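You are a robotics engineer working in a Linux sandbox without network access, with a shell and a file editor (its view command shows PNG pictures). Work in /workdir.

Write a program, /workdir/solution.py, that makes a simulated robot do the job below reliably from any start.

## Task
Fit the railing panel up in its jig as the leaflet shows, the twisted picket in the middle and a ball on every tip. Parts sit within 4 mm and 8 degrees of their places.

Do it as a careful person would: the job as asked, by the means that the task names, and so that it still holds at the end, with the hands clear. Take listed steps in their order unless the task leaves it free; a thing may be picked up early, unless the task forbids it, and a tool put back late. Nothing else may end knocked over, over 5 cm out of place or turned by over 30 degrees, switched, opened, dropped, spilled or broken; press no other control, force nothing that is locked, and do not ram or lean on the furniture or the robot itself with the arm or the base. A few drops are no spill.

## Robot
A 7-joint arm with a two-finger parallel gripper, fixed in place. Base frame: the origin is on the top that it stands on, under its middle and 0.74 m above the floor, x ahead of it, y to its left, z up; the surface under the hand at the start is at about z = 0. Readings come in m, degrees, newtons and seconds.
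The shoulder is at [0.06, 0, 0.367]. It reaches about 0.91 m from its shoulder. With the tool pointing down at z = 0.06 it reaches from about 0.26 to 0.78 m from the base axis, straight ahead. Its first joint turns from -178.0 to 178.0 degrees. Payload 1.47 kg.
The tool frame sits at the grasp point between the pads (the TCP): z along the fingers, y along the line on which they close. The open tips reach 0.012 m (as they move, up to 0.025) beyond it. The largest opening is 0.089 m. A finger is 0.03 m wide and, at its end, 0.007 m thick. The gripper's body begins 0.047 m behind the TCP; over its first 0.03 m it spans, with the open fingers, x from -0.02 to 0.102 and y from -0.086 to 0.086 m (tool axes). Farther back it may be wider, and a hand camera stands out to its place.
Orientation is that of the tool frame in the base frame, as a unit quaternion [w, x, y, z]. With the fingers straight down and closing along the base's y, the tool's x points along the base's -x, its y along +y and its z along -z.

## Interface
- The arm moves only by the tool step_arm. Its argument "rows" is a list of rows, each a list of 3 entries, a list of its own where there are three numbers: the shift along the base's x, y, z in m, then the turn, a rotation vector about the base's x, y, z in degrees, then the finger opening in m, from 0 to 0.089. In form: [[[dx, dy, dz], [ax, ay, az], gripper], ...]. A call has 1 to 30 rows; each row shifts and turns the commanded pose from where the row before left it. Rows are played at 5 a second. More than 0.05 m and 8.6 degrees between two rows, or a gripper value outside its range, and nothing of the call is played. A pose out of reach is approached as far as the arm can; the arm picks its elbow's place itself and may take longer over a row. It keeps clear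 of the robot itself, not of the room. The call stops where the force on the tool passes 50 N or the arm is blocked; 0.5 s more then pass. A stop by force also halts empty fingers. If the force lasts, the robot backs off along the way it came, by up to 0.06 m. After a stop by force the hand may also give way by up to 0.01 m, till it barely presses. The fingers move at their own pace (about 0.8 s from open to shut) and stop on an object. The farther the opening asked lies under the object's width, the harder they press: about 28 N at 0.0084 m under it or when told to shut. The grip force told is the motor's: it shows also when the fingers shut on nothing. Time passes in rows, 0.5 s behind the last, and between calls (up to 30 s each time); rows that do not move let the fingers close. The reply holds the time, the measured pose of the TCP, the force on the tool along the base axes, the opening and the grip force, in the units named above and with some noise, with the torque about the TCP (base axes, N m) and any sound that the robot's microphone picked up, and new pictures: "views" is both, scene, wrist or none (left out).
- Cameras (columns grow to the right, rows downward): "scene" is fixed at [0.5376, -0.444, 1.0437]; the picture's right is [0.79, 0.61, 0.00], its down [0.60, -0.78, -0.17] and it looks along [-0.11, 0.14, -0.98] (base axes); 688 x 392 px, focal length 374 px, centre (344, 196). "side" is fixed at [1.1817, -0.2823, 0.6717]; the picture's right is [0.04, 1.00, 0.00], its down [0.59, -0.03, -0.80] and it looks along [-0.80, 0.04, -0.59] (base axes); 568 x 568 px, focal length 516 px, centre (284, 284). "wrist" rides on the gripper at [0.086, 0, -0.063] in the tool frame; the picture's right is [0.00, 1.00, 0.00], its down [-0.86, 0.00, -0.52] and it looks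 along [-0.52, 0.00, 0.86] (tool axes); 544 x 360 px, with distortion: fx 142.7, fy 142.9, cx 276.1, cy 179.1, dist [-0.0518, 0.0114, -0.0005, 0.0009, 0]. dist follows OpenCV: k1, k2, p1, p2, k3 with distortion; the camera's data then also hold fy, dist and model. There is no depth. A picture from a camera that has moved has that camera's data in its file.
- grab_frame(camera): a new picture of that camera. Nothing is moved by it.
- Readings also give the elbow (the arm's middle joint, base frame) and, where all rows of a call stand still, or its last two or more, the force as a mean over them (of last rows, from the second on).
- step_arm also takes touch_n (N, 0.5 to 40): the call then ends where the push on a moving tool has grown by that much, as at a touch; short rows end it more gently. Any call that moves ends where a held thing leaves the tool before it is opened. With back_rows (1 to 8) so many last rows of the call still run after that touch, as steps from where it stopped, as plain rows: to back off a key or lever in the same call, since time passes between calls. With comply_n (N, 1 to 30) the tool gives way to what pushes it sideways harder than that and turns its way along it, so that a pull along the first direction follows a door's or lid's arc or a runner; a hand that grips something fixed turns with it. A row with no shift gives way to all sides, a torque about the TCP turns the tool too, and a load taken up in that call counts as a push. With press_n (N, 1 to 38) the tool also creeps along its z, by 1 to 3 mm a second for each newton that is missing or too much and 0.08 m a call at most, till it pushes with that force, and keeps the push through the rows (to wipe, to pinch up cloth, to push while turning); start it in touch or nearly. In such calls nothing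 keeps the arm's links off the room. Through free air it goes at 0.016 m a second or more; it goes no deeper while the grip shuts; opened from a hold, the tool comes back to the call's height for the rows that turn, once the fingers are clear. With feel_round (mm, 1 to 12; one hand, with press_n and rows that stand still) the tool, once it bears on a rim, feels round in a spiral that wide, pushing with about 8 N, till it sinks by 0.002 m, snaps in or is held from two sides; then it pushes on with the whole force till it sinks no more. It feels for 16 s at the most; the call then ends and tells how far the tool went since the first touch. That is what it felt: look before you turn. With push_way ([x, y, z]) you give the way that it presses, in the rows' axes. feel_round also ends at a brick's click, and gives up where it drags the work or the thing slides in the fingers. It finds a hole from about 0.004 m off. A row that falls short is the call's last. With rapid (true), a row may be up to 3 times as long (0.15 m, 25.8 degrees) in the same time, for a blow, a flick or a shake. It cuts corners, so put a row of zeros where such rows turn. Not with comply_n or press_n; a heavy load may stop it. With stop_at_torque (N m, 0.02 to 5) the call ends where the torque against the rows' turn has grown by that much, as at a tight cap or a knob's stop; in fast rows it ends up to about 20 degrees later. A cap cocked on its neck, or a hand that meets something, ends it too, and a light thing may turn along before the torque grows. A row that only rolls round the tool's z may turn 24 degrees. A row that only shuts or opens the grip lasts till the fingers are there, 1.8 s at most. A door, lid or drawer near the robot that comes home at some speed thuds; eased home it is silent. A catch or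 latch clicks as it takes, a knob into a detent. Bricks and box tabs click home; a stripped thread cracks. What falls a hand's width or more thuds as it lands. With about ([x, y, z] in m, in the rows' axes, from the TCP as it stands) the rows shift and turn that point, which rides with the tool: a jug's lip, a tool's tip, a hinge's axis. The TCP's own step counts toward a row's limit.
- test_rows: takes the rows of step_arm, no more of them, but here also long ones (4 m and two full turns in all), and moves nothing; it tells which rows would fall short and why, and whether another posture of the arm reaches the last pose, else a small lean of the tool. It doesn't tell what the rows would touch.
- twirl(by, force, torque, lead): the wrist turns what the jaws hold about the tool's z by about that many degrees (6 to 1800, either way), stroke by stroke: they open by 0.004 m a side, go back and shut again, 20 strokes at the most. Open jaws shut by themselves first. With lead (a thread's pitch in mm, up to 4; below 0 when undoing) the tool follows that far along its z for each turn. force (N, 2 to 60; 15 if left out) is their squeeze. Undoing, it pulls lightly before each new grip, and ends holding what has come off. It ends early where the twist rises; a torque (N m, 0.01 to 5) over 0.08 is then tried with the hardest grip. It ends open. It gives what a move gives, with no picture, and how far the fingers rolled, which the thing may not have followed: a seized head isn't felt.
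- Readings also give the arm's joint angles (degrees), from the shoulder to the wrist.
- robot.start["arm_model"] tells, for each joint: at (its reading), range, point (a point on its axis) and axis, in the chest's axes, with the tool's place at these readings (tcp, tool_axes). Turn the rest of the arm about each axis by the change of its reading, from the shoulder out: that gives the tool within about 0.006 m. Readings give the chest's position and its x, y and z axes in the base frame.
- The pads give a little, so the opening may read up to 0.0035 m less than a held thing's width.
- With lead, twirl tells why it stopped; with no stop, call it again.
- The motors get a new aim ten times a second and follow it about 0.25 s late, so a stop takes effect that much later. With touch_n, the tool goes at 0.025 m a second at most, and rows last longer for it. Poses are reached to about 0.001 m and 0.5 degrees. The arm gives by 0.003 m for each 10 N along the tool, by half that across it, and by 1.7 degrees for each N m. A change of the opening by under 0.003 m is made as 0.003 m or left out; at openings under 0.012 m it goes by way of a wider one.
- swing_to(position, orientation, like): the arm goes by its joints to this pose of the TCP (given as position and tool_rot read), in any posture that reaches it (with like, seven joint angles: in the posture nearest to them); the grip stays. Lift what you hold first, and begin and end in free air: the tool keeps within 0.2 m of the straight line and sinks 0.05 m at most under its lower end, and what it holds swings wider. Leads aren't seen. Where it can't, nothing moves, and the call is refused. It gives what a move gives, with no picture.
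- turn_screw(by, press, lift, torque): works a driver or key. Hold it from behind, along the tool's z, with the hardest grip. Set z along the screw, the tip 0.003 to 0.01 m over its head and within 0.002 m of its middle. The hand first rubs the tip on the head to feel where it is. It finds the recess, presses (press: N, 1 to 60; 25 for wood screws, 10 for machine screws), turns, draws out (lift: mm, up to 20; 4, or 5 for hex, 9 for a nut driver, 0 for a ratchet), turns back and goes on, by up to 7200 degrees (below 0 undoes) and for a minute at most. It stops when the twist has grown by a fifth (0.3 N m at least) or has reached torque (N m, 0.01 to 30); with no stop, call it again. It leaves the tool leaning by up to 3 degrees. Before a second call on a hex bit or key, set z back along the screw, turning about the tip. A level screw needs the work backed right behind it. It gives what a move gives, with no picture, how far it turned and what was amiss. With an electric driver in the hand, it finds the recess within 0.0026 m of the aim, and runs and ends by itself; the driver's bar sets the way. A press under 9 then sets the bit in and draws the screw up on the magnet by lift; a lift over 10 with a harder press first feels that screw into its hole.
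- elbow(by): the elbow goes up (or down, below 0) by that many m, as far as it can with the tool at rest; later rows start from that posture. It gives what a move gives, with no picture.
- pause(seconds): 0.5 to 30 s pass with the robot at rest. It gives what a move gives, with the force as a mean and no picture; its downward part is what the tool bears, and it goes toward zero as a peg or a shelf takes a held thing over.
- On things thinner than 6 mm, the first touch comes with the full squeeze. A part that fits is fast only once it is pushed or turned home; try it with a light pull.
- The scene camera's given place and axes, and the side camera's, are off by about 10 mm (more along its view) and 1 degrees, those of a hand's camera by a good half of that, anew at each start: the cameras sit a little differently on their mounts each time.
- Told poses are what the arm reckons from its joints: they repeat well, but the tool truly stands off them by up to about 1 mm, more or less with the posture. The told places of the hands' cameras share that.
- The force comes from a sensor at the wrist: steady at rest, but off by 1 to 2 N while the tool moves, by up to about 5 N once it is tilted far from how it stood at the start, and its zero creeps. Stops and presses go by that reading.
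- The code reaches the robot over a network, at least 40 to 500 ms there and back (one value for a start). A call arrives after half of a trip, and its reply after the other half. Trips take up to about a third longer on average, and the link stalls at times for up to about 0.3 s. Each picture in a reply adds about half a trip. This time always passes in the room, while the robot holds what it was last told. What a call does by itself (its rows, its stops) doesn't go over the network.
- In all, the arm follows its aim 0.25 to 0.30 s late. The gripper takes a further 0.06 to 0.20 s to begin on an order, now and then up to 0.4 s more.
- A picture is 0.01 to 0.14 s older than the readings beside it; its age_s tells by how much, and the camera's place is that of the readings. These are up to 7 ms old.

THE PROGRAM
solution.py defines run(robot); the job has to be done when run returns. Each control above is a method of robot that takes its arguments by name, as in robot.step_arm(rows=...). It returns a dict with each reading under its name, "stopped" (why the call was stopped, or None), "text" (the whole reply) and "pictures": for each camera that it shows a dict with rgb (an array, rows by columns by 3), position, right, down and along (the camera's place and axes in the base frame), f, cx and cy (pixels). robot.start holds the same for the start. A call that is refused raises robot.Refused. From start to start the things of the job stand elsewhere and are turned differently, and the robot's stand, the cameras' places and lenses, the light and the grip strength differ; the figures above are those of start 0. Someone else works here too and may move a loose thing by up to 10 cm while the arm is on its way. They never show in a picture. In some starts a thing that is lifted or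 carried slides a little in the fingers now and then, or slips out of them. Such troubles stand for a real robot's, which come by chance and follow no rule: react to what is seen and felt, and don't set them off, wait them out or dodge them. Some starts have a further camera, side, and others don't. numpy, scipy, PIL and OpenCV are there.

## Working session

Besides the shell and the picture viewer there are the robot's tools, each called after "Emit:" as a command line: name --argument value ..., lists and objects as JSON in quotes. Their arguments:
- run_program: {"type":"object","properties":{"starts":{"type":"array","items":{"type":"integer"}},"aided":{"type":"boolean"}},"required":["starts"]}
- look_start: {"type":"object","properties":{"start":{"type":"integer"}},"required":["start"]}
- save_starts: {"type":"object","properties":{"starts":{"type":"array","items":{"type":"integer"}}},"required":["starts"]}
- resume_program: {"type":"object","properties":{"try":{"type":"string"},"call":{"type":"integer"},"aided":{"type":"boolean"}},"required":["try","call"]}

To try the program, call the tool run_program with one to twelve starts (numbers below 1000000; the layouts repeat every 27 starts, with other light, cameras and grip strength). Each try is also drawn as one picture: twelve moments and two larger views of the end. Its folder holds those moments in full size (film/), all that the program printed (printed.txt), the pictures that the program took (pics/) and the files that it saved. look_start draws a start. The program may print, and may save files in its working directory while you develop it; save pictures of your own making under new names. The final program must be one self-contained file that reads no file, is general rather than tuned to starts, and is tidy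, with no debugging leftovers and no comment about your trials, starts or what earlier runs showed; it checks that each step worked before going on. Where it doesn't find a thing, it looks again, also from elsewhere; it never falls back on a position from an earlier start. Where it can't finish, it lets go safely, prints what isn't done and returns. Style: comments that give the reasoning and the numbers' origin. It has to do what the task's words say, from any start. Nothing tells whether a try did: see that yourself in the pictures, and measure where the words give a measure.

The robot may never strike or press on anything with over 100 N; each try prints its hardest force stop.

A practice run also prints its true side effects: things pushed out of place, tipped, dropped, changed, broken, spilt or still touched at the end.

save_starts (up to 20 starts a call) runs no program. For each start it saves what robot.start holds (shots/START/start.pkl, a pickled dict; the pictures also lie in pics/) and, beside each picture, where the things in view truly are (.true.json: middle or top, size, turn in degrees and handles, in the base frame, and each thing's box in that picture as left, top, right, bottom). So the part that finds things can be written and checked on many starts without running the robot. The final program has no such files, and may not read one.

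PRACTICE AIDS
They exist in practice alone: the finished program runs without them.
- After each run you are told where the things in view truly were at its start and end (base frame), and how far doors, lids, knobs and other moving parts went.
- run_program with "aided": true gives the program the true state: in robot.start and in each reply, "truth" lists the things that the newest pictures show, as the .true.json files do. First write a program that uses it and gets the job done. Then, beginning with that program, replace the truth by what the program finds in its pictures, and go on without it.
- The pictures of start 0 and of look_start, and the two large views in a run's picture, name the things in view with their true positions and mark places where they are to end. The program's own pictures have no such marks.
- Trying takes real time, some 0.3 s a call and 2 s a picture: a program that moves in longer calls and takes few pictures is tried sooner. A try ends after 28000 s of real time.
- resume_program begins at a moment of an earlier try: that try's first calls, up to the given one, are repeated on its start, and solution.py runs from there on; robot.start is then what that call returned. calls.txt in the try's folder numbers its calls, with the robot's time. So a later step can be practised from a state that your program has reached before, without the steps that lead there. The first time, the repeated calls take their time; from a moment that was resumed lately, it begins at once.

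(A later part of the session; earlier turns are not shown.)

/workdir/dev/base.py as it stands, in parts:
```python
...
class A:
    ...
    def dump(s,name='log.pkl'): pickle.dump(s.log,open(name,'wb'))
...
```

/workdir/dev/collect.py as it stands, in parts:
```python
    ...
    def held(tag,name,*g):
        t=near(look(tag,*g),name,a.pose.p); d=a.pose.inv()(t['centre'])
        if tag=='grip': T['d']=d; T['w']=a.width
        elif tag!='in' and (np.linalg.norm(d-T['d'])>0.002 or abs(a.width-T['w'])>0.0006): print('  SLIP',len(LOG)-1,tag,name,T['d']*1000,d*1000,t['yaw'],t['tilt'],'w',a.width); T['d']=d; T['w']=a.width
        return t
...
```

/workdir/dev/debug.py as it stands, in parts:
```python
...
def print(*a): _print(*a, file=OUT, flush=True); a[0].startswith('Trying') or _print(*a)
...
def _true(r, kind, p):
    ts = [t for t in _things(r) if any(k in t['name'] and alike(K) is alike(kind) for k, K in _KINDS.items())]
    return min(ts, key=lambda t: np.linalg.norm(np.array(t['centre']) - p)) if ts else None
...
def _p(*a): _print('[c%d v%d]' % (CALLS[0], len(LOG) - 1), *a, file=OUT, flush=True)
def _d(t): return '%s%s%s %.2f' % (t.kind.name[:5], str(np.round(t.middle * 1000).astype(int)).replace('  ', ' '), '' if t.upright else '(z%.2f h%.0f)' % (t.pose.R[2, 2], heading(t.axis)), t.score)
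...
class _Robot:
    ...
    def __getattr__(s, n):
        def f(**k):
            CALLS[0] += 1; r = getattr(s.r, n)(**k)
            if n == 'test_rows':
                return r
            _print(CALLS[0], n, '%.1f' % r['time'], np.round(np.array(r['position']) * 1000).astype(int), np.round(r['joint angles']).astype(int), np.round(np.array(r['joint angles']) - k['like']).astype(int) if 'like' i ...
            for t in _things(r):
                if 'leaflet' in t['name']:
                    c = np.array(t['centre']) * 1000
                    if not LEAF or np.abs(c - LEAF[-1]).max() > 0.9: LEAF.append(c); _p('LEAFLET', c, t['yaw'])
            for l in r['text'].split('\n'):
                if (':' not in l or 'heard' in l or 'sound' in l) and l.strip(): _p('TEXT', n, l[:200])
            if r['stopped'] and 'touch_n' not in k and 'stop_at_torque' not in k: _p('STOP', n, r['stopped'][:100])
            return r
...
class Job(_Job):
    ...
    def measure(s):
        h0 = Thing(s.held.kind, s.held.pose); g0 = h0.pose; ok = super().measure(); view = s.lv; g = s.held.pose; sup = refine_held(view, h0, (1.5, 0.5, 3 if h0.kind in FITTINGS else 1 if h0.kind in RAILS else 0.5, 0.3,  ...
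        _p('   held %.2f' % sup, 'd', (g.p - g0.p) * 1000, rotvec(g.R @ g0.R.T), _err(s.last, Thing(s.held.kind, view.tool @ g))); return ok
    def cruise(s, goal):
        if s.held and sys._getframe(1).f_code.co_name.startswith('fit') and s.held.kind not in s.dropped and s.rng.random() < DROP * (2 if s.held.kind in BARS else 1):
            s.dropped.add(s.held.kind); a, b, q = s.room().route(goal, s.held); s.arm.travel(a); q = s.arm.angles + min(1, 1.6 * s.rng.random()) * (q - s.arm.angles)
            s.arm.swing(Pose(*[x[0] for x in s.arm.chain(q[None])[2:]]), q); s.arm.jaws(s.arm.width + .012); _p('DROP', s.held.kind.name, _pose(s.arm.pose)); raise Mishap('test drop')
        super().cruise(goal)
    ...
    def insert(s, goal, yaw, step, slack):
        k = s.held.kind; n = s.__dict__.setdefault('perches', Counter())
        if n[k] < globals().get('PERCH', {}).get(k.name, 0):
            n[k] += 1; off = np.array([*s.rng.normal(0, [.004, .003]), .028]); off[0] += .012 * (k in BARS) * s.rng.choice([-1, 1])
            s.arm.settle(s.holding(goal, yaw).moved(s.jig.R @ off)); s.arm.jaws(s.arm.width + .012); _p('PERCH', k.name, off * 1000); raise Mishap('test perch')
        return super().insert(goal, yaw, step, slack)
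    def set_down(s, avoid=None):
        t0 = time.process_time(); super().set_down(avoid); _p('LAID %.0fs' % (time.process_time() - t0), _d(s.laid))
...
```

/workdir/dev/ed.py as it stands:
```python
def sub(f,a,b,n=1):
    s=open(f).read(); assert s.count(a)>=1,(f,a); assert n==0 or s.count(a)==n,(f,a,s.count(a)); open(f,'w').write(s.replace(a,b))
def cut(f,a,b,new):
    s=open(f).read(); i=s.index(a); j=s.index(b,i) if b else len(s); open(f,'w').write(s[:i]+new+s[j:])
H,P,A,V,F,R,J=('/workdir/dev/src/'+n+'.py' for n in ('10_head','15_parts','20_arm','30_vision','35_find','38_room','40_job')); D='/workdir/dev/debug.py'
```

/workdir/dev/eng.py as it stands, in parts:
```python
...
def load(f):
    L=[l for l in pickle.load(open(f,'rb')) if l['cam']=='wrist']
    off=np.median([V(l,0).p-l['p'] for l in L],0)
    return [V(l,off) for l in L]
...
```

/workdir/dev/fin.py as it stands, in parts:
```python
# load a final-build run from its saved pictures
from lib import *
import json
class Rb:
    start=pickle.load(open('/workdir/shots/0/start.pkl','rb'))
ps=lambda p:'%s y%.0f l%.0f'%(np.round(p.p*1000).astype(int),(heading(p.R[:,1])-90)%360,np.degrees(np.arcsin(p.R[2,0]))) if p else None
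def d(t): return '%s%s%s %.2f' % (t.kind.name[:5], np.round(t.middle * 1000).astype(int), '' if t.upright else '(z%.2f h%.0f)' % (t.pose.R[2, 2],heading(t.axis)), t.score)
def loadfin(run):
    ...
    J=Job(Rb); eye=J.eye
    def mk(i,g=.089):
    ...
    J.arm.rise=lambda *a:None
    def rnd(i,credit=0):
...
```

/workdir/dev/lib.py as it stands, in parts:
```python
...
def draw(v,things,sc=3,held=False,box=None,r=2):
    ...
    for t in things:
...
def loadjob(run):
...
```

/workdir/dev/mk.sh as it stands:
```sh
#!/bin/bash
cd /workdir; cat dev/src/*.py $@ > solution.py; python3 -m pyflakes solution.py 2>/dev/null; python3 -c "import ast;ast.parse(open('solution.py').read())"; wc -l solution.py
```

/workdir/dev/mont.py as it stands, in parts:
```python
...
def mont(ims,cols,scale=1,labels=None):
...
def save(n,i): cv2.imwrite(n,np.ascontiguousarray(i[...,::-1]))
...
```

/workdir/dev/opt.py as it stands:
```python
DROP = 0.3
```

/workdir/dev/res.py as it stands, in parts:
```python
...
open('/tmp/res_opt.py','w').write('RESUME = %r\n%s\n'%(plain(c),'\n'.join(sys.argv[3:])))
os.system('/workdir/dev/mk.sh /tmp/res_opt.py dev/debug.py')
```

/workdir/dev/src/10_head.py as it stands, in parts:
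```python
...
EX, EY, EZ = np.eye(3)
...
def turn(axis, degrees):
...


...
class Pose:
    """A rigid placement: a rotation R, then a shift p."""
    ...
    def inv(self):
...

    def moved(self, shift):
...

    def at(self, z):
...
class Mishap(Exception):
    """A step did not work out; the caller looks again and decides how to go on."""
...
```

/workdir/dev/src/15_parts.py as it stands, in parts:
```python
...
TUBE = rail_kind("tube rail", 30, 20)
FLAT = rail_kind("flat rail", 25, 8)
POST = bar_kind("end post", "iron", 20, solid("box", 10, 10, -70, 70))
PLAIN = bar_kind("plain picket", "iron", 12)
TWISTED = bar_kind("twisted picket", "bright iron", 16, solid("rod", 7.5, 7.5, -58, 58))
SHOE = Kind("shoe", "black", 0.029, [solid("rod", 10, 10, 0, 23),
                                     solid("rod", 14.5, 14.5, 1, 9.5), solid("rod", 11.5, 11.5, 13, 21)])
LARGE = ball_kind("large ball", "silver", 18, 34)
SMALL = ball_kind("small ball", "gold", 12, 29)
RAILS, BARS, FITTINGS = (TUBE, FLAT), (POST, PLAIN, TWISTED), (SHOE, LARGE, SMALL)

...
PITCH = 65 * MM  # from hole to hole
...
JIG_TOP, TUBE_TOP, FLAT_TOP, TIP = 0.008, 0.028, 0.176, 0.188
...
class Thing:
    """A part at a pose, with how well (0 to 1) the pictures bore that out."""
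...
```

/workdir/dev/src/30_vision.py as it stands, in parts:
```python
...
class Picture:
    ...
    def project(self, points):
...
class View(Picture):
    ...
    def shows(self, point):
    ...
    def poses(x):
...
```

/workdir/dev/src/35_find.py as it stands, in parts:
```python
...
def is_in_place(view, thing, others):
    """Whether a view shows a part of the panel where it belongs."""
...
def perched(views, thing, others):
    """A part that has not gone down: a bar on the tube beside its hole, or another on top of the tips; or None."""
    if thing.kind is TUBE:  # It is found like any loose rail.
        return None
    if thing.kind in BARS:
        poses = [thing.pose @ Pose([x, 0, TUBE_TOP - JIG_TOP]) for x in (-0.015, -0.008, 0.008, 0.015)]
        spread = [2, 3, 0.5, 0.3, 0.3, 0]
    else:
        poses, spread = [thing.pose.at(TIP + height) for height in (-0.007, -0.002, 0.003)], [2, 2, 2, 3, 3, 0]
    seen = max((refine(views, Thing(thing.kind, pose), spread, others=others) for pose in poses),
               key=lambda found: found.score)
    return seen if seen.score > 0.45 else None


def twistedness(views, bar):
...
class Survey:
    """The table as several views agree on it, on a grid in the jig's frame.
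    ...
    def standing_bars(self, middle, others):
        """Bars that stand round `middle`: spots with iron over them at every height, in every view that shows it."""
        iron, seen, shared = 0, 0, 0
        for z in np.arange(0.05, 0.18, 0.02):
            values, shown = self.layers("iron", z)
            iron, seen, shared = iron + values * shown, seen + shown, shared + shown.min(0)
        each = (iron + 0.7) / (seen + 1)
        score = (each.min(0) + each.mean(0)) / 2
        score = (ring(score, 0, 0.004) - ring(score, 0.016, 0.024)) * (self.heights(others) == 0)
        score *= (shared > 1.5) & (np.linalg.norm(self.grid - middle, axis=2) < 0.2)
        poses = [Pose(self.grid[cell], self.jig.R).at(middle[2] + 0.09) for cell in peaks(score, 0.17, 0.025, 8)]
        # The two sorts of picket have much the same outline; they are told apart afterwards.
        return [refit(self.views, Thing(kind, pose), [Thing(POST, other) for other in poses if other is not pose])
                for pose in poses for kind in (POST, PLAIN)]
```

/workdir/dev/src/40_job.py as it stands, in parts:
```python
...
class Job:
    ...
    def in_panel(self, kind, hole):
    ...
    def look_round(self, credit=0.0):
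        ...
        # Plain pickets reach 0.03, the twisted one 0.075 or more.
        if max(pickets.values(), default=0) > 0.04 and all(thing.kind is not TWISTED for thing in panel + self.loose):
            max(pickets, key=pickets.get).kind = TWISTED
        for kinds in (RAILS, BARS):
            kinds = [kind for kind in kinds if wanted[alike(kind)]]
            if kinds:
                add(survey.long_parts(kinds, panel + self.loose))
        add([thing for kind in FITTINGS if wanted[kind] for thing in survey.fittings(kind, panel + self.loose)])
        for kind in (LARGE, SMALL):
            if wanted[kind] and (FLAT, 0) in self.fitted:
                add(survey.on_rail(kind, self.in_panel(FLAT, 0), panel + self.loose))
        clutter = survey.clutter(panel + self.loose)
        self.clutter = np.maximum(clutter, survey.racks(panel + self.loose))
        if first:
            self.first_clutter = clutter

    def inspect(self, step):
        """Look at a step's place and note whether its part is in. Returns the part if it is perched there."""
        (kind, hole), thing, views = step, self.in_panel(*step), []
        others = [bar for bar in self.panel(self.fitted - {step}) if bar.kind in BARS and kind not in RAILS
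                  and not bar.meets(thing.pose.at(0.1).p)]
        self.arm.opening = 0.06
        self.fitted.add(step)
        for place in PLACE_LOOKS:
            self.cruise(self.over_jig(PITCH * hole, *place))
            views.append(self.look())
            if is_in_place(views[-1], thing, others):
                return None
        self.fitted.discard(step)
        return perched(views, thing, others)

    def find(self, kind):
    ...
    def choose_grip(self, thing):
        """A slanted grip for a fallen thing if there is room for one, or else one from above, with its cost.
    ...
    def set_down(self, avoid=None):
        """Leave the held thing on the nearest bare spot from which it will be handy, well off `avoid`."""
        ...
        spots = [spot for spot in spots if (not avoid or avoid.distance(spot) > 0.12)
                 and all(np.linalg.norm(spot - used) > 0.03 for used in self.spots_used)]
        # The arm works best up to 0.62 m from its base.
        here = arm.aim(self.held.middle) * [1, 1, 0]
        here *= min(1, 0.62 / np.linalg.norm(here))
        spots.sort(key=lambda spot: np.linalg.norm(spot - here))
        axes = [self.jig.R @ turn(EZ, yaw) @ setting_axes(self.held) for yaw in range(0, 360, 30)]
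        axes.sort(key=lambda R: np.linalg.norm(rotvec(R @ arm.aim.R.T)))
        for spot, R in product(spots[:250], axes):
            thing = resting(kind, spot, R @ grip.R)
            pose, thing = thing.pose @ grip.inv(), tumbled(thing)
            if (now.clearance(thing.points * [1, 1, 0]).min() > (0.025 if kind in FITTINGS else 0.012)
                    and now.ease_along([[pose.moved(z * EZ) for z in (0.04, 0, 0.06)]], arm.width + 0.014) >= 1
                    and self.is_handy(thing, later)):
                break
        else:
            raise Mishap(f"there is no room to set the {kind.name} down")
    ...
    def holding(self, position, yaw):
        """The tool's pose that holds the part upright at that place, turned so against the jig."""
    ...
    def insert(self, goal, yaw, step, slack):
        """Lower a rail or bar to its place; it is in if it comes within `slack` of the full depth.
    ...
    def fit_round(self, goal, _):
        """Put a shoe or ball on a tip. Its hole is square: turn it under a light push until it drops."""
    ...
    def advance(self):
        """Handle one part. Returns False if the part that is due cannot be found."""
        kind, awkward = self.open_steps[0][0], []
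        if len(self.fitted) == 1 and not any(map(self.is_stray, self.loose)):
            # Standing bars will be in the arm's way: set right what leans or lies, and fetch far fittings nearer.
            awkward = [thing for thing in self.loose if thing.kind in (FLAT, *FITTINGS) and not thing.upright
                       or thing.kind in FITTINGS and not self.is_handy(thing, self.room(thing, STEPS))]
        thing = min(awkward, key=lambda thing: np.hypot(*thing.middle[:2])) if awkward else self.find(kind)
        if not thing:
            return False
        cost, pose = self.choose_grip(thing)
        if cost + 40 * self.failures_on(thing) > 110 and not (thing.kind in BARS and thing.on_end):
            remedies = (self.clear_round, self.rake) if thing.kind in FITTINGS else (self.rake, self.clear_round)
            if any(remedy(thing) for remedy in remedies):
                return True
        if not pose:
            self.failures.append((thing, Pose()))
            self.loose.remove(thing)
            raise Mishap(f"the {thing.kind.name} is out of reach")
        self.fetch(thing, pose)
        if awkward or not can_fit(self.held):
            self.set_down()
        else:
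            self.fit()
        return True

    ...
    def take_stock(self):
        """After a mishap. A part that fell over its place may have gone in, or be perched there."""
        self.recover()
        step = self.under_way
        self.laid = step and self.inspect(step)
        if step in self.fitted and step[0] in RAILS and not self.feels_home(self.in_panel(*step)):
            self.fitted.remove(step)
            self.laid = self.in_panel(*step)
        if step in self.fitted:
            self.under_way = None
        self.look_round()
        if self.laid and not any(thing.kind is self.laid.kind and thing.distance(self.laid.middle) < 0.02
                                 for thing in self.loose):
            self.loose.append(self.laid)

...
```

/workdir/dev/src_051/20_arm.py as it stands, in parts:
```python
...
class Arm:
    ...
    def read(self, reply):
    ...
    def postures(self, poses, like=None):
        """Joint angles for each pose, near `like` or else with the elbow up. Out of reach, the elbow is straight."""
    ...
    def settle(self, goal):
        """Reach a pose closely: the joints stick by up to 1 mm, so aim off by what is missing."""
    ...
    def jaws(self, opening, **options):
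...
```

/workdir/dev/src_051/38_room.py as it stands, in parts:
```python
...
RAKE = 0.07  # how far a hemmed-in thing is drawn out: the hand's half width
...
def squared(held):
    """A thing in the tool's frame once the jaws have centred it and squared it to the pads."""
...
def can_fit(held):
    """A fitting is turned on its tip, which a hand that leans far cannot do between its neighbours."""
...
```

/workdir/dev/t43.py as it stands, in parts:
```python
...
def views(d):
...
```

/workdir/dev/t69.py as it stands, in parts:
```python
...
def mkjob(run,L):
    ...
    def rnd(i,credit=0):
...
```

```bash
cd /workdir/dev; export OMP_NUM_THREADS=1; python3 - <<'E'
s=open('debug.py').read()
s=s.replace("if 'leaflet' in t['name']:","if 'leaflet' in t['name'] and np.hypot(*t['centre'][:2]) < .9:")
open('debug.py','w').write(s)
E
sed -n '/c676 v182/,$p' ../runs/052_start236/dbg.txt | grep -E "place" ; echo; cat ../runs/04[1-9]*/dbg.txt ../runs/052*/dbg.txt | grep -E "inplace.*ball" | python3 -c "
import sys,re,numpy as np
np.set_printoptions(suppress=True,precision=2,linewidth=150)
R={'large':[],'small':[]}
for l in sys.stdin:
    m=re.search(r'inplace (\S+) (\w+) ball \[(.*)\]',l); R[m[2]].append([float(m[1])]+[float(x) for x in m[3].split()])
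for k,v in R.items():
    v=np.array(v); print(k,len(v)); print(np.percentile(v,[0,1,5,50,95,99,100],axis=0).T)
"
cat > t71.py <<'E'
from lib import *
L,mk,eye,jig=loadjob('052_start236')
ims=[]
for i,l in enumerate(L):
    if l['tag']=='inspect' and i>=182:
        hole=round(jig.inv()(l['p'])[0]/PITCH); 
        if hole in(-1,0): t=Thing(SMALL,jig@Pose([PITCH*hole,0,FLAT_TOP])); ims.append(draw(mk(i),[t],5,box='auto')); print(i,hole)
save('/tmp/a.png',mont(ims,3))
E
python3 t71.py
```

```text
[c681 v183]    inplace 0.50 small ball [-0.3  2.6  0.7]
[c728 v196]    inplace 0.92 small ball [ 0.1  0.3 -0.3]
[c755 v201]    inplace 0.90 small ball [ 0.7  0.5 -0.2]
[c758 v202]    inplace 0.73 large ball [0.2 0.  0.1]
[c762 v203]    inplace 0.82 large ball [ 0.2 -0.2 -0. ]
[c768 v205]    inplace 0.39 small ball [-0.8 -0.8 -0.2]
[c772 v206]    inplace 0.92 small ball [-0.   0.3 -0.3]
[c775 v207]    inplace 0.92 small ball [ 0.7  0.1 -0.2]

large 99
[[ 0.57  0.58  0.62  0.81  0.96  0.97  0.98]
 [-0.5  -0.5  -0.3   0.1   0.61  1.1   1.2 ]
 [-0.5  -0.4  -0.4   0.1   0.5   0.7   0.8 ]
 [-0.1  -0.1  -0.1   0.1   0.3   0.3   0.4 ]]
small 146
[[ 0.39  0.64  0.86  0.92  0.98  1.    1.  ]
 [-0.8  -0.26  0.    0.4   0.97  1.36  1.4 ]
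 [-0.8  -0.66 -0.5   0.05  0.5   0.9   2.6 ]
 [-0.5  -0.46 -0.3  -0.2  -0.    0.06  0.7 ]]Traceback (most recent call last):
  File "/workdir/dev/t71.py", line 7, in <module>
    if hole in(-1,0): t=Thing(SMALL,jig@Pose([PITCH*hole,0,FLAT_TOP])); ims.append(draw(mk(i),[t],5,box='auto')); print(i,hole)
                                                                                        ~~^^^
  File "/workdir/dev/lib.py", line 34, in <lambda>
    return L,(lambda l: View(eye,l['pic'],l['p'],l['g'])),eye,Pose(*c['jig'])
                                 ~^^^^^^^
TypeError: 'int' object is not subscriptable
```

View /tmp/a.png

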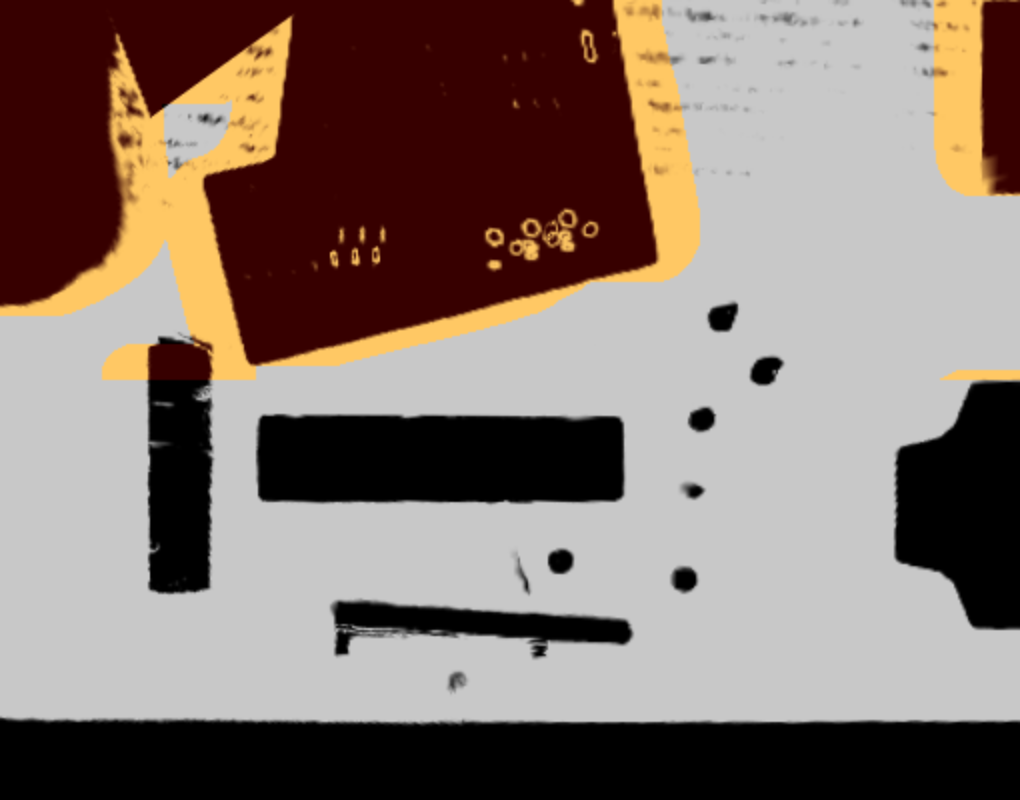

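```bash
cd /workdir/dev; export OMP_NUM_THREADS=1; cat > /tmp/e.py <<'E'
import sys; sys.path.insert(0,'/workdir/dev')
from ed import *
sub(P,"RAILS, BARS, FITTINGS = (TUBE, FLAT), (POST, PLAIN, TWISTED), (SHOE, LARGE, SMALL)","RAILS, BARS, BALLS = (TUBE, FLAT), (POST, PLAIN, TWISTED), (LARGE, SMALL)\nFITTINGS = (SHOE, *BALLS)")
sub(F,'''    """A part that has not gone down: a bar on the tube beside its hole, or another on top of the tips; or None."""
''','''    """A part that may not have gone down: a bar on the tube beside its hole, or another on the tips; or None."""
''')
sub(F,'''        poses, spread = [thing.pose.at(TIP + height) for height in (-0.007, -0.002, 0.003)], [2, 2, 2, 3, 3, 0]
''','''        poses, spread = [thing.pose.at(TIP + height) for height in (-0.007, -0.002, 0.003)], [2, 2, 2, 3, 3, 0]
    if thing.kind in FITTINGS:  # Caught on the taper, it leans by up to 20 degrees.
        poses += [poses[0] @ Pose(R=turn(turn(EZ, angle) @ EX, 16)) for angle in range(0, 360, 45)]
    if thing.kind in BALLS:
        poses.append(thing.pose)
''')
sub(J,'''    def inspect(self, step):
        """Look at a step's place and note whether its part is in. Returns the part if it is perched there."""
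''','''    def inspect(self, step, fallen=False):
        """Look at a step's place and note whether its part is in. Returns the part if it is perched there.

        A ball that has fallen on its tip may lean along the line of sight, so it takes all views to tell.
        """
''')
sub(J,'''            if is_in_place(views[-1], thing, others):
                return None
        self.fitted.discard(step)
        return perched(views, thing, others)
''','''            if not (fallen and kind in BALLS) and is_in_place(views[-1], thing, others):
                return None
        seen = perched(views, thing, others)
        if seen and np.linalg.norm(seen.middle - thing.middle) < 0.003:
            return None
        self.fitted.discard(step)
        return seen
''')
sub(J,"self.laid = step and self.inspect(step)","self.laid = step and self.inspect(step, fallen=True)")
sub(J,"for kind in (LARGE, SMALL):","for kind in BALLS:")
sub(J,"for spot, R in product(spots[:250], axes):","for spot, R in product(spots[:150] + spots[150::4], axes):")
sub(J,'''        if awkward or not can_fit(self.held):
''','''        # One that was perched on a tip may sit askew in the jaws: the table squares it up.
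        if awkward or not can_fit(self.held) or thing.kind in FITTINGS and thing.pose.p[2] > FLAT_TOP + 0.003:
''')
E
python3 /tmp/e.py; cat > t71.py <<'E'
from t69 import *
L,mk,eye,jig=loadjob('052_start236')
t=Thing(SMALL,jig@Pose([-PITCH,0,FLAT_TOP])); vs=[mk(L[i]) for i in (204,205)]; s=perched(vs,t,[]); print(d(s),s.pose.p*1000,s.axis)
save('/tmp/a.png',mont([draw(v,[s],5,box='auto') for v in vs],3)); del L
L=pickle.load(open('/workdir/runs/052_start238/log.pkl','rb'))[:240]; J,mk,rnd=mkjob('052_start238',L)
_sb=Survey.standing_bars
def sb(s,middle,others):
    r=_sb(s,middle,others); print([d(t) for t in r if t.score>.2])
    p=np.array([.41,-.339,0]); print([[int(v.shows(p+z*EZ)) for z in np.arange(.05,.18,.02)] for v in s.views]); return r
Survey.standing_bars=sb
for i in (71,79,87): rnd(i)
E
python3 t71.py
```

```text
small[ 362 -272  211](z0.95 h-109) 1.00 [ 365.1 -263.8  183.5] [-0.1 -0.3  0.9]
[]
[[1, 1, 1, 1, 1, 1, 1], [0, 0, 0, 0, 0, 0, 0], [1, 1, 1, 0, 0, 0, 0], [1, 1, 1, 1, 1, 1, 1]]
[]
[[1, 1, 1, 1, 1, 1, 1], [0, 0, 0, 0, 0, 0, 0], [1, 1, 1, 1, 1, 1, 1], [1, 1, 1, 1, 1, 1, 1], [1, 1, 1, 1, 1, 1, 1]]
[]
[[1, 1, 1, 1, 1, 1, 1], [1, 1, 0, 0, 0, 0, 0], [1, 1, 1, 1, 1, 1, 1], [1, 1, 1, 1, 1, 1, 1]]
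['end p[ 418 -343   89] 0.39', 'plain[ 411 -340   92] 0.95']
[[1, 1, 1, 1, 1, 1, 1], [0, 0, 0, 0, 0, 0, 0], [1, 1, 1, 1, 1, 1, 0], [1, 1, 1, 1, 1, 1, 1], [1, 1, 1, 1, 1, 1, 1]]
['end p[ 304 -308   96] 0.23', 'plain[ 309 -313   96] 0.28']
[[1, 1, 1, 1, 1, 1, 1], [1, 1, 1, 1, 1, 1, 1], [1, 1, 1, 1, 1, 1, 1], [1, 1, 1, 1, 1, 1, 1]]
['end p[ 384 -337   90] 0.38', 'plain[ 409 -340   91] 0.97']
[[1, 1, 1, 1, 1, 1, 1], [1, 1, 1, 1, 1, 0, 0], [1, 1, 1, 1, 1, 0, 0], [1, 1, 1, 1, 1, 1, 1], [1, 1, 1, 1, 1, 1, 1]]
```

View /tmp/a.png

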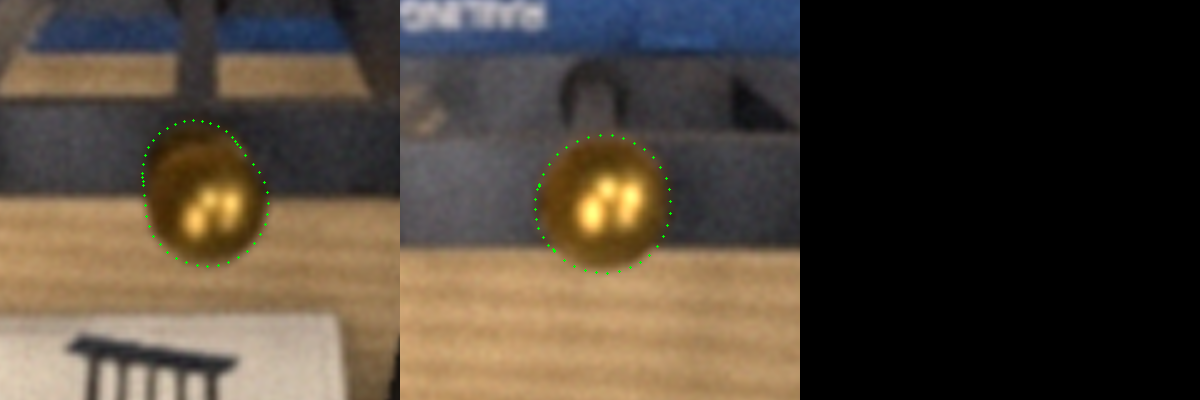

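```bash
cd /workdir/dev; export OMP_NUM_THREADS=1; cat > /tmp/e.py <<'E'
import sys; sys.path.insert(0,'/workdir/dev')
from ed import *
sub(F,'''spots with iron over them at every height, in every view that shows it."""''','''spots that four views show, with iron over them at every height."""''')
sub(F,"shared + shown.min(0)","shared + (shown.sum(0) > 3.5)")
E
python3 /tmp/e.py; cat > t71.py <<'E'
from t69 import *
L=pickle.load(open('/workdir/runs/052_start238/log.pkl','rb'))[:260]; J,mk,rnd=mkjob('052_start238',L)
for i in (71,79,87): rnd(i); print([d(t) for t in J.loose if t.kind in BARS])
rnd(241); t=J.loose[0]; print(d(t)); c,p=J.choose_grip(t); print(c,ps(p))
J.loose=[]; J.held=squared(Thing(t.kind,p.inv()@t.pose)); J.arm.aim=J.arm.pose=p.moved(.04*EZ); J.arm.angles=J.arm.postures([J.arm.aim])[0]; J.arm.width=.024
def cr(g): print('spot',ps(g),time.time()-t0); sys.exit()
J.cruise=cr; t0=time.time(); J.set_down()
E
python3 t71.py
```

```text
['plain[ 410 -340   91] 0.98']
['plain[ 411 -340   92] 0.95']
['plain[ 409 -340   91] 0.97']
small[830 -38  13](z0.00 h-140) 0.95
52.130431767666934 [827 -40  30] y220 l22
spot [ 647 -366   69] y210 l22 20.234984397888184
```

```bash
cd /workdir/dev; python3 - <<'E'
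s=open('debug.py').read()
s=s.replace("""        if n[k] < globals().get('PERCH', {}).get(k.name, 0):
""","""        if n[k] < 1 and s.rng.random() < globals().get('PERCH', 0):
""")
s=s.replace("""    def set_down(s, avoid=None):""","""    def fit_round(s, goal, a):
        k = s.held.kind; n = s.__dict__.setdefault('perches', Counter())
        if n[k] < 2 and s.rng.random() < globals().get('PERCH', 0):
            n[k] += 1; tip = Pose(goal).at(TIP).p; s.cruise(s.holding(tip + 0.065 * EZ, 30)); s.measure(); off = np.array([*s.rng.normal(0, .001, 2), s.rng.uniform(.002, .02)])
            s.arm.settle(s.holding(tip + off, s.rng.uniform(30, 100))); s.arm.jaws(s.arm.width + .012); _p('PERCH', k.name, off * 1000); raise Mishap('test perch')
        return super().fit_round(goal, a)
    def inspect(s, step, fallen=False):
        r = super().inspect(step, fallen)
        if fallen: _p('INSPECT', step[0].name, step[1], 'in' if step in s.fitted else 'out', r and _d(r), [(t['centre'], t['tilt']) for t in [_true(s.last, step[0], s.in_panel(*step).middle)] if t])
        return r
    def set_down(s, avoid=None):""")
s=s.replace("off[0] += .012 * (k in BARS) * s.rng.choice([-1, 1])","off[0] += .012 * (k in BARS) * s.rng.choice([-1, 0, 1]); off[2] += s.rng.uniform(0, .02)")
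open('debug.py','w').write(s)
E
cat > sm.sh <<'E'
#!/bin/bash
for r in /workdir/runs/$1*; do echo "== $r"; grep -E "DROP|PERCH|INSPECT|Trying|ROUND|UNSEEN|RAKE|LEAFLET|leant|PROUD|force|END" $r/dbg.txt | grep -v "test drop\|test perch" | tail -n +3 | cut -c1-170 | sed 's/the commanded pose is now the measured one//' | head -${2:-45}; done
E
chmod +x sm.sh; printf "DROP = 0.0\nPERCH = 0.45\n" > opt.py; ./mk.sh dev/opt.py dev/debug.py
```

```text
2138 solution.py
```

Emit:
run_program --starts '[239,240,241,242]' --aided true

```text
start 239: the program ran to its end; ended at 1111 s after 512 calls; force stops 0; side effects: rl shoe0 on the floor; picture: runs/053_start239/film.png
truly, at the start (base frame, m): punched tube rail middle [0.466, -0.34, 0.01], turned 2.0 degrees; punched flat rail middle [0.518, -0.423, 0.016], turned 2.0 degrees; end post middle [0.17, -0.374, 0.098], turned 0.0 degrees; end post middle [0.17, -0.324, 0.098], turned 0.0 degrees; plain picket middle [0.17, -0.274, 0.094], turned 0.0 degrees; twisted picket middle [0.17, -0.224, 0.094], turned 0.0 degrees; plain picket middle [0.17, -0.174, 0.094], turned 0.0 degrees; cast picket shoe middle [0.655, -0.365, 0.012], turned -1.0 degrees; cast picket shoe middle [0.771, -0.364, 0.012], turned 12.0 degrees; large ball finial middle [0.671, -0.311, 0.026], turned -15.0 degrees; small ball finial middle [0.636, -0.201, 0.02], turned -28.0 degrees; small ball finial middle [0.723, -0.224, 0.02], turned 25.0 degrees; small ball finial middle [0.829, -0.211, 0.012], turned 61.0 degrees; large ball finial middle [0.78, -0.294, 0.026], turned -22.0 degrees
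truly, at the end (base frame, m): punched tube rail middle [0.43, -0.264, 0.018], turned 0.0 degrees; punched flat rail middle [0.518, -0.423, 0.016], turned 2.0 degrees; end post middle [0.3, -0.264, 0.098], turned 0.0 degrees; end post middle [0.56, -0.264, 0.098], turned 0.0 degrees; plain picket middle [0.495, -0.264, 0.098], turned -2.0 degrees; twisted picket middle [0.43, -0.264, 0.098], turned 0.0 degrees; plain picket middle [0.365, -0.264, 0.098], turned 0.0 degrees; cast picket shoe middle [-3.344, -3.704, -0.725], turned -138.0 degrees; cast picket shoe middle [0.495, -0.264, 0.04], turned -90.0 degrees; large ball finial middle [0.671, -0.311, 0.026], turned -15.0 degrees; small ball finial middle [0.636, -0.201, 0.02], turned -28.0 degrees; small ball finial middle [0.723, -0.224, 0.02], turned 25.0 degrees; small ball finial middle [0.61, -0.104, 0.02], turned 96.0 degrees; large ball finial middle [0.848, -0.327, 0.026], turned -13.0 degrees
Stopped: the next part is nowhere to be seen
Not fitted: shoe, flat rail, large ball, large ball, small ball, small ball, small ball

start 240: the program ran to its end; ended at 1126 s after 471 calls; force stops 0; side effects: none; picture: runs/053_start240/film.png
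truly, at the start (base frame, m): punched tube rail middle [0.344, 0.428, 0.01], turned 91.0 degrees; punched flat rail middle [0.453, 0.395, 0.016], turned 95.0 degrees; end post middle [0.374, 0.17, 0.098], turned 90.0 degrees; end post middle [0.324, 0.17, 0.098], turned 90.0 degrees; plain picket middle [0.274, 0.17, 0.094], turned 90.0 degrees; twisted picket middle [0.224, 0.17, 0.094], turned 90.0 degrees; plain picket middle [0.174, 0.17, 0.094], turned 90.0 degrees; cast picket shoe middle [0.428, 0.673, 0.012], turned 66.0 degrees; cast picket shoe middle [0.277, 0.742, 0.012], turned 63.0 degrees; large ball finial middle [0.416, 0.585, 0.026], turned 102.0 degrees; small ball finial middle [0.186, 0.557, 0.02], turned 118.0 degrees; small ball finial middle [0.188, 0.604, 0.02], turned 110.0 degrees; small ball finial middle [0.182, 0.714, 0.02], turned 91.0 degrees; large ball finial middle [0.32, 0.675, 0.026], turned 59.0 degrees
truly, at the end (base frame, m): punched tube rail middle [0.264, 0.43, 0.018], turned 90.0 degrees; punched flat rail middle [0.453, 0.395, 0.016], turned 95.0 degrees; end post middle [0.263, 0.388, 0.038], turned -52.0 degrees; end post middle [0.263, 0.56, 0.098], turned 0.0 degrees; plain picket middle [0.277, 0.176, 0.094], turned 90.0 degrees; twisted picket middle [0.23, 0.169, 0.094], turned 90.0 degrees; plain picket middle [0.174, 0.17, 0.094], turned 90.0 degrees; cast picket shoe middle [0.428, 0.673, 0.012], turned 66.0 degrees; cast picket shoe middle [0.164, 0.651, 0.012], turned 83.0 degrees; large ball finial middle [0.416, 0.585, 0.026], turned 102.0 degrees; small ball finial middle [0.186, 0.557, 0.02], turned 118.0 degrees; small ball finial middle [0.188, 0.604, 0.02], turned 110.0 degrees; small ball finial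 middle [0.182, 0.714, 0.02], turned 91.0 degrees; large ball finial middle [0.365, 0.551, 0.026], turned 54.0 degrees
Stopped: the next part is nowhere to be seen
Not fitted: end post, plain picket, twisted picket, plain picket, shoe, shoe, flat rail, large ball, large ball, small ball, small ball, small ball

start 241: the program ran to its end; ended at 1696 s after 881 calls; force stops 0; side effects: none; picture: runs/053_start241/film.png
truly, at the start (base frame, m): punched tube rail middle [0.465, -0.367, 0.01], turned 4.0 degrees; punched flat rail middle [0.547, -0.444, 0.015], turned 9.0 degrees; end post middle [0.17, -0.374, 0.098], turned 0.0 degrees; end post middle [0.17, -0.324, 0.098], turned 0.0 degrees; plain picket middle [0.17, -0.274, 0.094], turned 0.0 degrees; twisted picket middle [0.17, -0.224, 0.094], turned 0.0 degrees; plain picket middle [0.17, -0.174, 0.094], turned 0.0 degrees; cast picket shoe middle [0.658, -0.371, 0.012], turned -4.0 degrees; cast picket shoe middle [0.731, -0.374, 0.012], turned 3.0 degrees; large ball finial middle [0.673, -0.302, 0.026], turned -11.0 degrees; small ball finial middle [0.638, -0.148, 0.02], turned -7.0 degrees; small ball finial middle [0.768, -0.215, 0.02], turned -12.0 degrees; small ball finial middle [0.676, -0.212, 0.02], turned -24.0 degrees; large ball finial middle [0.741, -0.323, 0.026], turned 4.0 degrees
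truly, at the end (base frame, m): punched tube rail middle [0.43, -0.264, 0.018], turned 0.0 degrees; punched flat rail middle [0.43, -0.264, 0.172], turned 0.0 degrees; end post middle [0.3, -0.264, 0.098], turned 2.0 degrees; end post middle [0.56, -0.264, 0.098], turned -178.0 degrees; plain picket middle [0.495, -0.264, 0.098], turned 2.0 degrees; twisted picket middle [0.43, -0.264, 0.098], turned 2.0 degrees; plain picket middle [0.365, -0.264, 0.098], turned 0.0 degrees; cast picket shoe middle [0.365, -0.264, 0.04], turned -89.0 degrees; cast picket shoe middle [0.495, -0.264, 0.04], turned -89.0 degrees; large ball finial middle [0.3, -0.264, 0.202], turned -88.0 degrees; small ball finial middle [0.365, -0.265, 0.196], turned 180.0 degrees; small ball finial middle [0.495, -0.264, 0.196], turned -88.0 degrees; small ball finial middle [0.43, -0.264, 0.196], turned -88.0 degrees; large ball finial middle [0.56, -0.264, 0.202], turned -178.0 degrees; leaflet middle [0.488, 0.096, 0.133], turned -17.0 degrees
The panel is fitted up.

start 242: the program ran to its end; ended at 1819 s after 845 calls; force stops 0; side effects: none; picture: runs/053_start242/film.png
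truly, at the start (base frame, m): punched tube rail middle [0.409, -0.348, 0.01], turned 5.0 degrees; punched flat rail middle [0.396, -0.476, 0.004], turned -1.0 degrees; end post middle [0.17, -0.374, 0.098], turned 0.0 degrees; end post middle [0.17, -0.324, 0.098], turned 0.0 degrees; plain picket middle [0.17, -0.274, 0.094], turned 0.0 degrees; twisted picket middle [0.17, -0.224, 0.094], turned 0.0 degrees; plain picket middle [0.17, -0.174, 0.094], turned 0.0 degrees; cast picket shoe middle [0.623, -0.386, 0.012], turned -25.0 degrees; cast picket shoe middle [0.617, -0.475, 0.012], turned 16.0 degrees; large ball finial middle [0.658, -0.308, 0.026], turned -15.0 degrees; small ball finial middle [0.571, -0.184, 0.02], turned 32.0 degrees; small ball finial middle [0.729, -0.256, 0.02], turned -15.0 degrees; small ball finial middle [0.685, -0.086, 0.02], turned 23.0 degrees; large ball finial middle [0.72, -0.305, 0.026], turned 1.0 degrees
truly, at the end (base frame, m): punched tube rail middle [0.43, -0.264, 0.018], turned 0.0 degrees; punched flat rail middle [0.396, -0.476, 0.004], turned -1.0 degrees; end post middle [0.119, -0.242, 0.03], turned 180.0 degrees; end post middle [0.56, -0.264, 0.098], turned 0.0 degrees; plain picket middle [0.166, -0.28, 0.094], turned 0.0 degrees; twisted picket middle [0.17, -0.218, 0.094], turned 0.0 degrees; plain picket middle [0.17, -0.174, 0.094], turned 0.0 degrees; cast picket shoe middle [0.623, -0.386, 0.012], turned -25.0 degrees; cast picket shoe middle [0.619, -0.475, 0.012], turned 16.0 degrees; large ball finial middle [0.429, -0.385, 0.026], turned -74.0 degrees; small ball finial middle [0.571, -0.184, 0.02], turned 32.0 degrees; small ball finial middle [0.729, -0.256, 0.02], turned -15.0 degrees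; small ball finial middle [0.685, -0.086, 0.02], turned 23.0 degrees; large ball finial middle [0.72, -0.305, 0.026], turned 1.0 degrees
Stopped: the next part is nowhere to be seen
Not fitted: end post, plain picket, twisted picket, plain picket, shoe, shoe, flat rail, large ball, large ball, small ball, small ball, small ball
```

```bash
cd /workdir/dev; ./sm.sh 053 34
```

```text
== /workdir/runs/053_start239
[c78 v28] ROUND 10s kept 12 of 12; missing 1; 
[c78 v28]    UNSEEN large ball finial [0.848, -0.327, 0.026] -13.0 0
[c149 v41] PERCH end post [ 1.9  1.7 43.7]
[c153 v42] INSPECT end post 2 in None [([0.56, -0.265, 0.098], 0)]
[c172 v50] ROUND 10s kept 11 of 11; missing 1; 
[c172 v50]    UNSEEN large ball finial [0.848, -0.327, 0.026] -13.0 0
[c243 v64] PERCH twisted picket [16.3 -1.  32.6]
[c254 v67] INSPECT twisted picket 0 out twist[ 445 -265 118] 0.65 [([0.444, -0.265, 0.118], 0)]
[c273 v75] ROUND 27s kept 8 of 8; missing 2; 
[c273 v75]    UNSEEN twisted picket [0.444, -0.265, 0.118] 0.0 0
[c273 v75]    UNSEEN large ball finial [0.848, -0.327, 0.026] -13.0 0
[c316 v84] PERCH plain picket [ 5.6  5.4 33.6]
[c327 v87] INSPECT plain picket 1 out plain[ 500 -257 118] 0.75 [([0.5, -0.258, 0.118], 0)]
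[c345 v95] ROUND 28s kept 7 of 7; missing 2; 
[c345 v95]    UNSEEN plain picket [0.5, -0.258, 0.118] 0.0 0
[c345 v95]    UNSEEN large ball finial [0.848, -0.327, 0.026] -13.0 0
[c380 v104] PERCH shoe [-0.5 -0.5  8.5]
[c385 v105] INSPECT shoe 1 in None [([0.495, -0.264, 0.04], 0)]
[c404 v113] ROUND 9s kept 6 of 6; missing 1; 
[c404 v113]    UNSEEN large ball finial [0.848, -0.327, 0.026] -13.0 0
[c424 v117] PERCH shoe [-2.  -1.3  6.6]
[c435 v120] INSPECT shoe -1 out None [([0.495, -0.264, 0.04], 0)]
[c454 v128] ROUND 10s kept 5 of 5; missing 2; 
[c454 v128]    UNSEEN cast picket shoe [-3.344, -3.704, -0.725] -138.0 90
[c454 v128]    UNSEEN large ball finial [0.848, -0.327, 0.026] -13.0 0
[c472 v136] ROUND 11s kept 5 of 5; missing 2; 
[c472 v136]    UNSEEN cast picket shoe [-3.344, -3.704, -0.725] -138.0 90
[c472 v136]    UNSEEN large ball finial [0.848, -0.327, 0.026] -13.0 0
[c491 v144] ROUND 10s kept 5 of 5; missing 2; 
[c491 v144]    UNSEEN cast picket shoe [-3.344, -3.704, -0.725] -138.0 90
[c491 v144]    UNSEEN large ball finial [0.848, -0.327, 0.026] -13.0 0
[c510 v152] ROUND 11s kept 5 of 5; missing 2; 
[c510 v152]    UNSEEN cast picket shoe [-3.344, -3.704, -0.725] -138.0 90
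[c510 v152]    UNSEEN large ball finial [0.848, -0.327, 0.026] -13.0 0
== /workdir/runs/053_start240
Trying again: stopped in row 4: the held thing left the tool; 
[c121 v35] ROUND 12s kept 12 of 12; missing 0; end p[217 93 10](z0.00 h176) 0.86
Trying again: the held thing left the tool; 
[c155 v46] ROUND 12s kept 10 of 12; missing 0; plain[281 177 94] 0.66; twist[230 171 97] 0.65; end p[383 117 10](z0.00 h-162) 0.75
Trying again: the end post is not where it was
[c183 v57] ROUND 12s kept 12 of 12; missing 0; end p[345 79 10](z0.00 h-163) 0.82
Trying again: the held thing left the tool; 
[c216 v68] ROUND 11s kept 12 of 12; missing 0; end p[354 82 10](z0.00 h-158) 0.86
[c292 v80] PERCH end post [-5.4 -1.6 35.6]
[c303 v83] INSPECT end post -2 out None [([0.263, 0.388, 0.038], 90)]
[c321 v91] ROUND 13s kept 11 of 11; missing 1; 
[c321 v91]    UNSEEN end post [0.263, 0.388, 0.038] -52.0 90
[c339 v99] ROUND 12s kept 11 of 11; missing 1; 
[c339 v99]    UNSEEN end post [0.263, 0.388, 0.038] -52.0 90
[c357 v107] ROUND 12s kept 11 of 11; missing 1; 
[c357 v107]    UNSEEN end post [0.263, 0.388, 0.038] -52.0 90
[c375 v115] ROUND 2s kept 11 of 11; missing 0; end p[282 188 101] 0.60
[c375 v115]    UNSEEN end post [0.263, 0.388, 0.038] -52.0 90
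Trying again: the jaws closed to 12 mm, which is no end post
[c397 v121] INSPECT end post -2 out None [([0.263, 0.388, 0.038], 90)]
[c415 v129] ROUND 12s kept 10 of 11; missing 1; plain[277 176 94] 0.84
[c415 v129]    UNSEEN end post [0.263, 0.388, 0.038] -52.0 90
[c433 v137] ROUND 11s kept 11 of 11; missing 1; 
[c433 v137]    UNSEEN end post [0.263, 0.388, 0.038] -52.0 90
[c451 v145] ROUND 12s kept 11 of 11; missing 1; 
[c451 v145]    UNSEEN end post [0.263, 0.388, 0.038] -52.0 90
[c469 v153] ROUND 11s kept 11 of 11; missing 1; 
[c469 v153]    UNSEEN end post [0.263, 0.388, 0.038] -52.0 90
[c471 v153] END t=1126 cpu=181
== /workdir/runs/053_start241
[c32 v13]    UNSEEN plain picket [0.17, -0.174, 0.094] 0.0 0
Trying again: stopped in row 4: the held thing left the tool; 
[c81 v29] ROUND 11s kept 11 of 12; missing 0; plain[ 168 -172  95] 0.51; large[ 733 -318  36] 0.95
[c145 v42] PERCH end post [-3.8  3.8 32.2]
[c156 v45] INSPECT end post 2 out None [([0.654, -0.304, 0.014], 93)]
[c176 v53] ROUND 14s kept 12 of 12; missing 0; end p[ 653 -302  16](z0.05 h126) 0.70
[c269 v70] PERCH plain picket [-13.4  -1.3  34.4]
[c280 v73] INSPECT plain picket -1 out plain[ 350 -264 118] 0.68 [([0.351, -0.265, 0.118], 0)]
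[c299 v81] ROUND 19s kept 10 of 10; missing 1; 
[c299 v81]    UNSEEN plain picket [0.351, -0.265, 0.118] 0.0 0
[c341 v90] PERCH twisted picket [12.3 -4.2 29.7]
[c352 v93] INSPECT twisted picket 0 out twist[ 441 -269 118] 0.54 [([0.441, -0.269, 0.118], 0)]
[c370 v101] ROUND 18s kept 9 of 9; missing 1; 
[c370 v101]    UNSEEN twisted picket [0.441, -0.269, 0.118] 0.0 0
[c434 v115] PERCH shoe [-0.7  0.   4. ]
[c445 v118] INSPECT shoe 1 out shoe[ 495 -264 197] 0.97 [([0.495, -0.265, 0.197], 2)]
[c465 v126] ROUND 1s kept 7 of 7; missing 1; 
[c465 v126]    UNSEEN cast picket shoe [0.495, -0.265, 0.197] -48.0 2
[c524 v138] PERCH shoe [-1.  -0.3 14.5]
[c529 v139] INSPECT shoe -1 in None [([0.365, -0.264, 0.04], 0)]
[c548 v147] ROUND 1s kept 6 of 6; missing 0; 
[c567 v151] PERCH flat rail [-7.7  1.4 44.5]
[c579 v154] INSPECT flat rail 0 out flat [ 423 -263 193] 0.73 [([0.423, -0.262, 0.192], 0)]
[c597 v162] ROUND 10s kept 5 of 5; missing 1; 
[c597 v162]    UNSEEN punched flat rail [0.423, -0.262, 0.192] 0.0 0
[c658 v176] PERCH large ball [0.2 0.3 2.9]
[c670 v179] INSPECT large ball 2 out large[ 560 -263 220] 0.65 [([0.56, -0.263, 0.212], 2)]
[c690 v187] ROUND 13s kept 3 of 3; missing 1; 
[c690 v187]    UNSEEN large ball finial [0.56, -0.263, 0.212] -123.0 2
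[c745 v199] PERCH small ball [-1.4  1.2 10.4]
[c757 v202] INSPECT small ball -1 out small[ 361 -257 210](z0.96 h122) 0.93 [([0.362, -0.259, 0.201], 18)]
[c776 v210] ROUND 3s kept 2 of 2; missing 1; 
[c776 v210]    UNSEEN small ball finial [0.362, -0.259, 0.201] -92.0 18
[c881 v233] END t=1696 cpu=170
== /workdir/runs/053_start242
Trying again: the held thing left the tool; 
[c55 v19] INSPECT tube rail 0 out None [([0.43, -0.265, 0.023], 90)]
[c73 v27] ROUND 21s kept 12 of 13; missing 0; tube [ 430 -265  23](z0.00 h178) 0.87; flat [ 397 -476  4] 0.87
[c105 v34] PERCH tube rail [-4.2  1.1 31.4]
[c109 v35] INSPECT tube rail 0 in None [([0.424, -0.264, 0.026], 177)]
[c114 v35]    PROUD 11.9 True
[c134 v43] ROUND 20s kept 12 of 13; missing 0; flat [ 397 -476  4] 0.89; tube [ 425 -264  26] 0.67
Trying again: the held thing left the tool; 
[c189 v59] ROUND 11s kept 12 of 12; missing 0; large[ 589 -479  19](z0.17 h50) 0.88
Trying again: out of reach, approached as far as the arm can
[c232 v71] ROUND 10s kept 12 of 12; missing 0; large[ 474 -384  19](z0.17 h-93) 0.84
[c309 v86] PERCH end post [-19.2  -6.   46.4]
[c320 v89] INSPECT end post -2 out None [([0.119, -0.242, 0.03], 106)]
[c339 v97] ROUND 14s kept 9 of 11; missing 0; plain[ 165 -280  97] 0.67; twist[ 170 -217  96] 0.60; end p[ 119 -242  30](z-0.26 h169) 0.73
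Trying again: the end post is out of reach
[c351 v100] INSPECT end post -2 out None [([0.119, -0.242, 0.03], 106)]
[c370 v108] ROUND 12s kept 11 of 11; missing 0; end p[ 119 -242  30](z-0.26 h169) 0.72
Trying again: the end post is out of reach
[c382 v111] INSPECT end post -2 out None [([0.119, -0.242, 0.03], 106)]
[c400 v119] ROUND 14s kept 11 of 11; missing 0; end p[ 119 -242  30](z-0.27 h169) 0.57
Trying again: the end post is out of reach
[c412 v122] INSPECT end post -2 out None [([0.119, -0.242, 0.03], 106)]
[c431 v130] ROUND 14s kept 11 of 11; missing 0; end p[ 119 -243  31](z-0.26 h169) 0.62
Trying again: the end post is out of reach
[c443 v133] INSPECT end post -2 out None [([0.119, -0.242, 0.03], 106)]
[c462 v141] ROUND 13s kept 11 of 11; missing 0; end p[ 119 -242  29](z-0.26 h169) 0.64
Trying again: the end post is out of reach
[c474 v144] INSPECT end post -2 out None [([0.119, -0.242, 0.03], 106)]
[c492 v152] ROUND 14s kept 11 of 11; missing 1; 
[c492 v152]    UNSEEN end post [0.119, -0.242, 0.03] 180.0 106
[c511 v160] ROUND 13s kept 11 of 11; missing 0; end p[ 119 -242  30](z-0.25 h169) 0.57
Trying again: the end post is out of reach
[c523 v163] INSPECT end post -2 out None [([0.119, -0.242, 0.03], 106)]
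[c542 v171] ROUND 13s kept 11 of 11; missing 0; end p[ 119 -242  30](z-0.27 h169) 0.57
```

```bash
cd /workdir/dev; export OMP_NUM_THREADS=1; sed -n '/c5[0-9] /,/c78 /p' ../runs/053_start239/dbg.txt | cut -c1-150 | head; cat > t72.py <<'E'
from lib import *
ims=[]
for run,idx,c in (('053_start240',(81,83,84),(.263,.388,.038)),('053_start242',(95,96,97),(.119,-.242,.03))):
    L,mk,eye,jig=loadjob(run); pickle.dump(L[:130],open(f'/tmp/l{run[-3:]}.pkl','wb'))
    for i in idx:
        v=mk(L[i]); p=v.project(np.array(c)).astype(int); x0,y0=np.clip(p-[90,70],0,[544-180,360-140])
        ims.append(cv2.resize(np.clip(v.data['rgb']*(170/eye.wood.max()),0,255).astype(np.uint8)[y0:y0+140,x0:x0+180],None,fx=3,fy=3,interpolation=cv2.INTER_CUBIC))
    del L
save('/tmp/a.png',mont(ims,3))
E
python3 t72.py
```

```text
[c52 v18]    inplace 0.69 tube rail [-0.1 -0.2  0.5]
[c52 v18] FETCH t=131 large[ 782 -294  34] 0.89 cost 22 [ 784 -295   36] y159 l22
[c57 v19]    track 1.00  d [-1.7 -0.6 -0. ] err[-0.2 -0.9  0.4] tilt 0
[c58 v20]    track 0.06  d [ 0.5 -1.2  0. ] err[-67.6  30.9   0.4] tilt 0
Trying again: the large ball is not where it was
[c78 v28] ROUND 10s kept 12 of 12; missing 1; 
```

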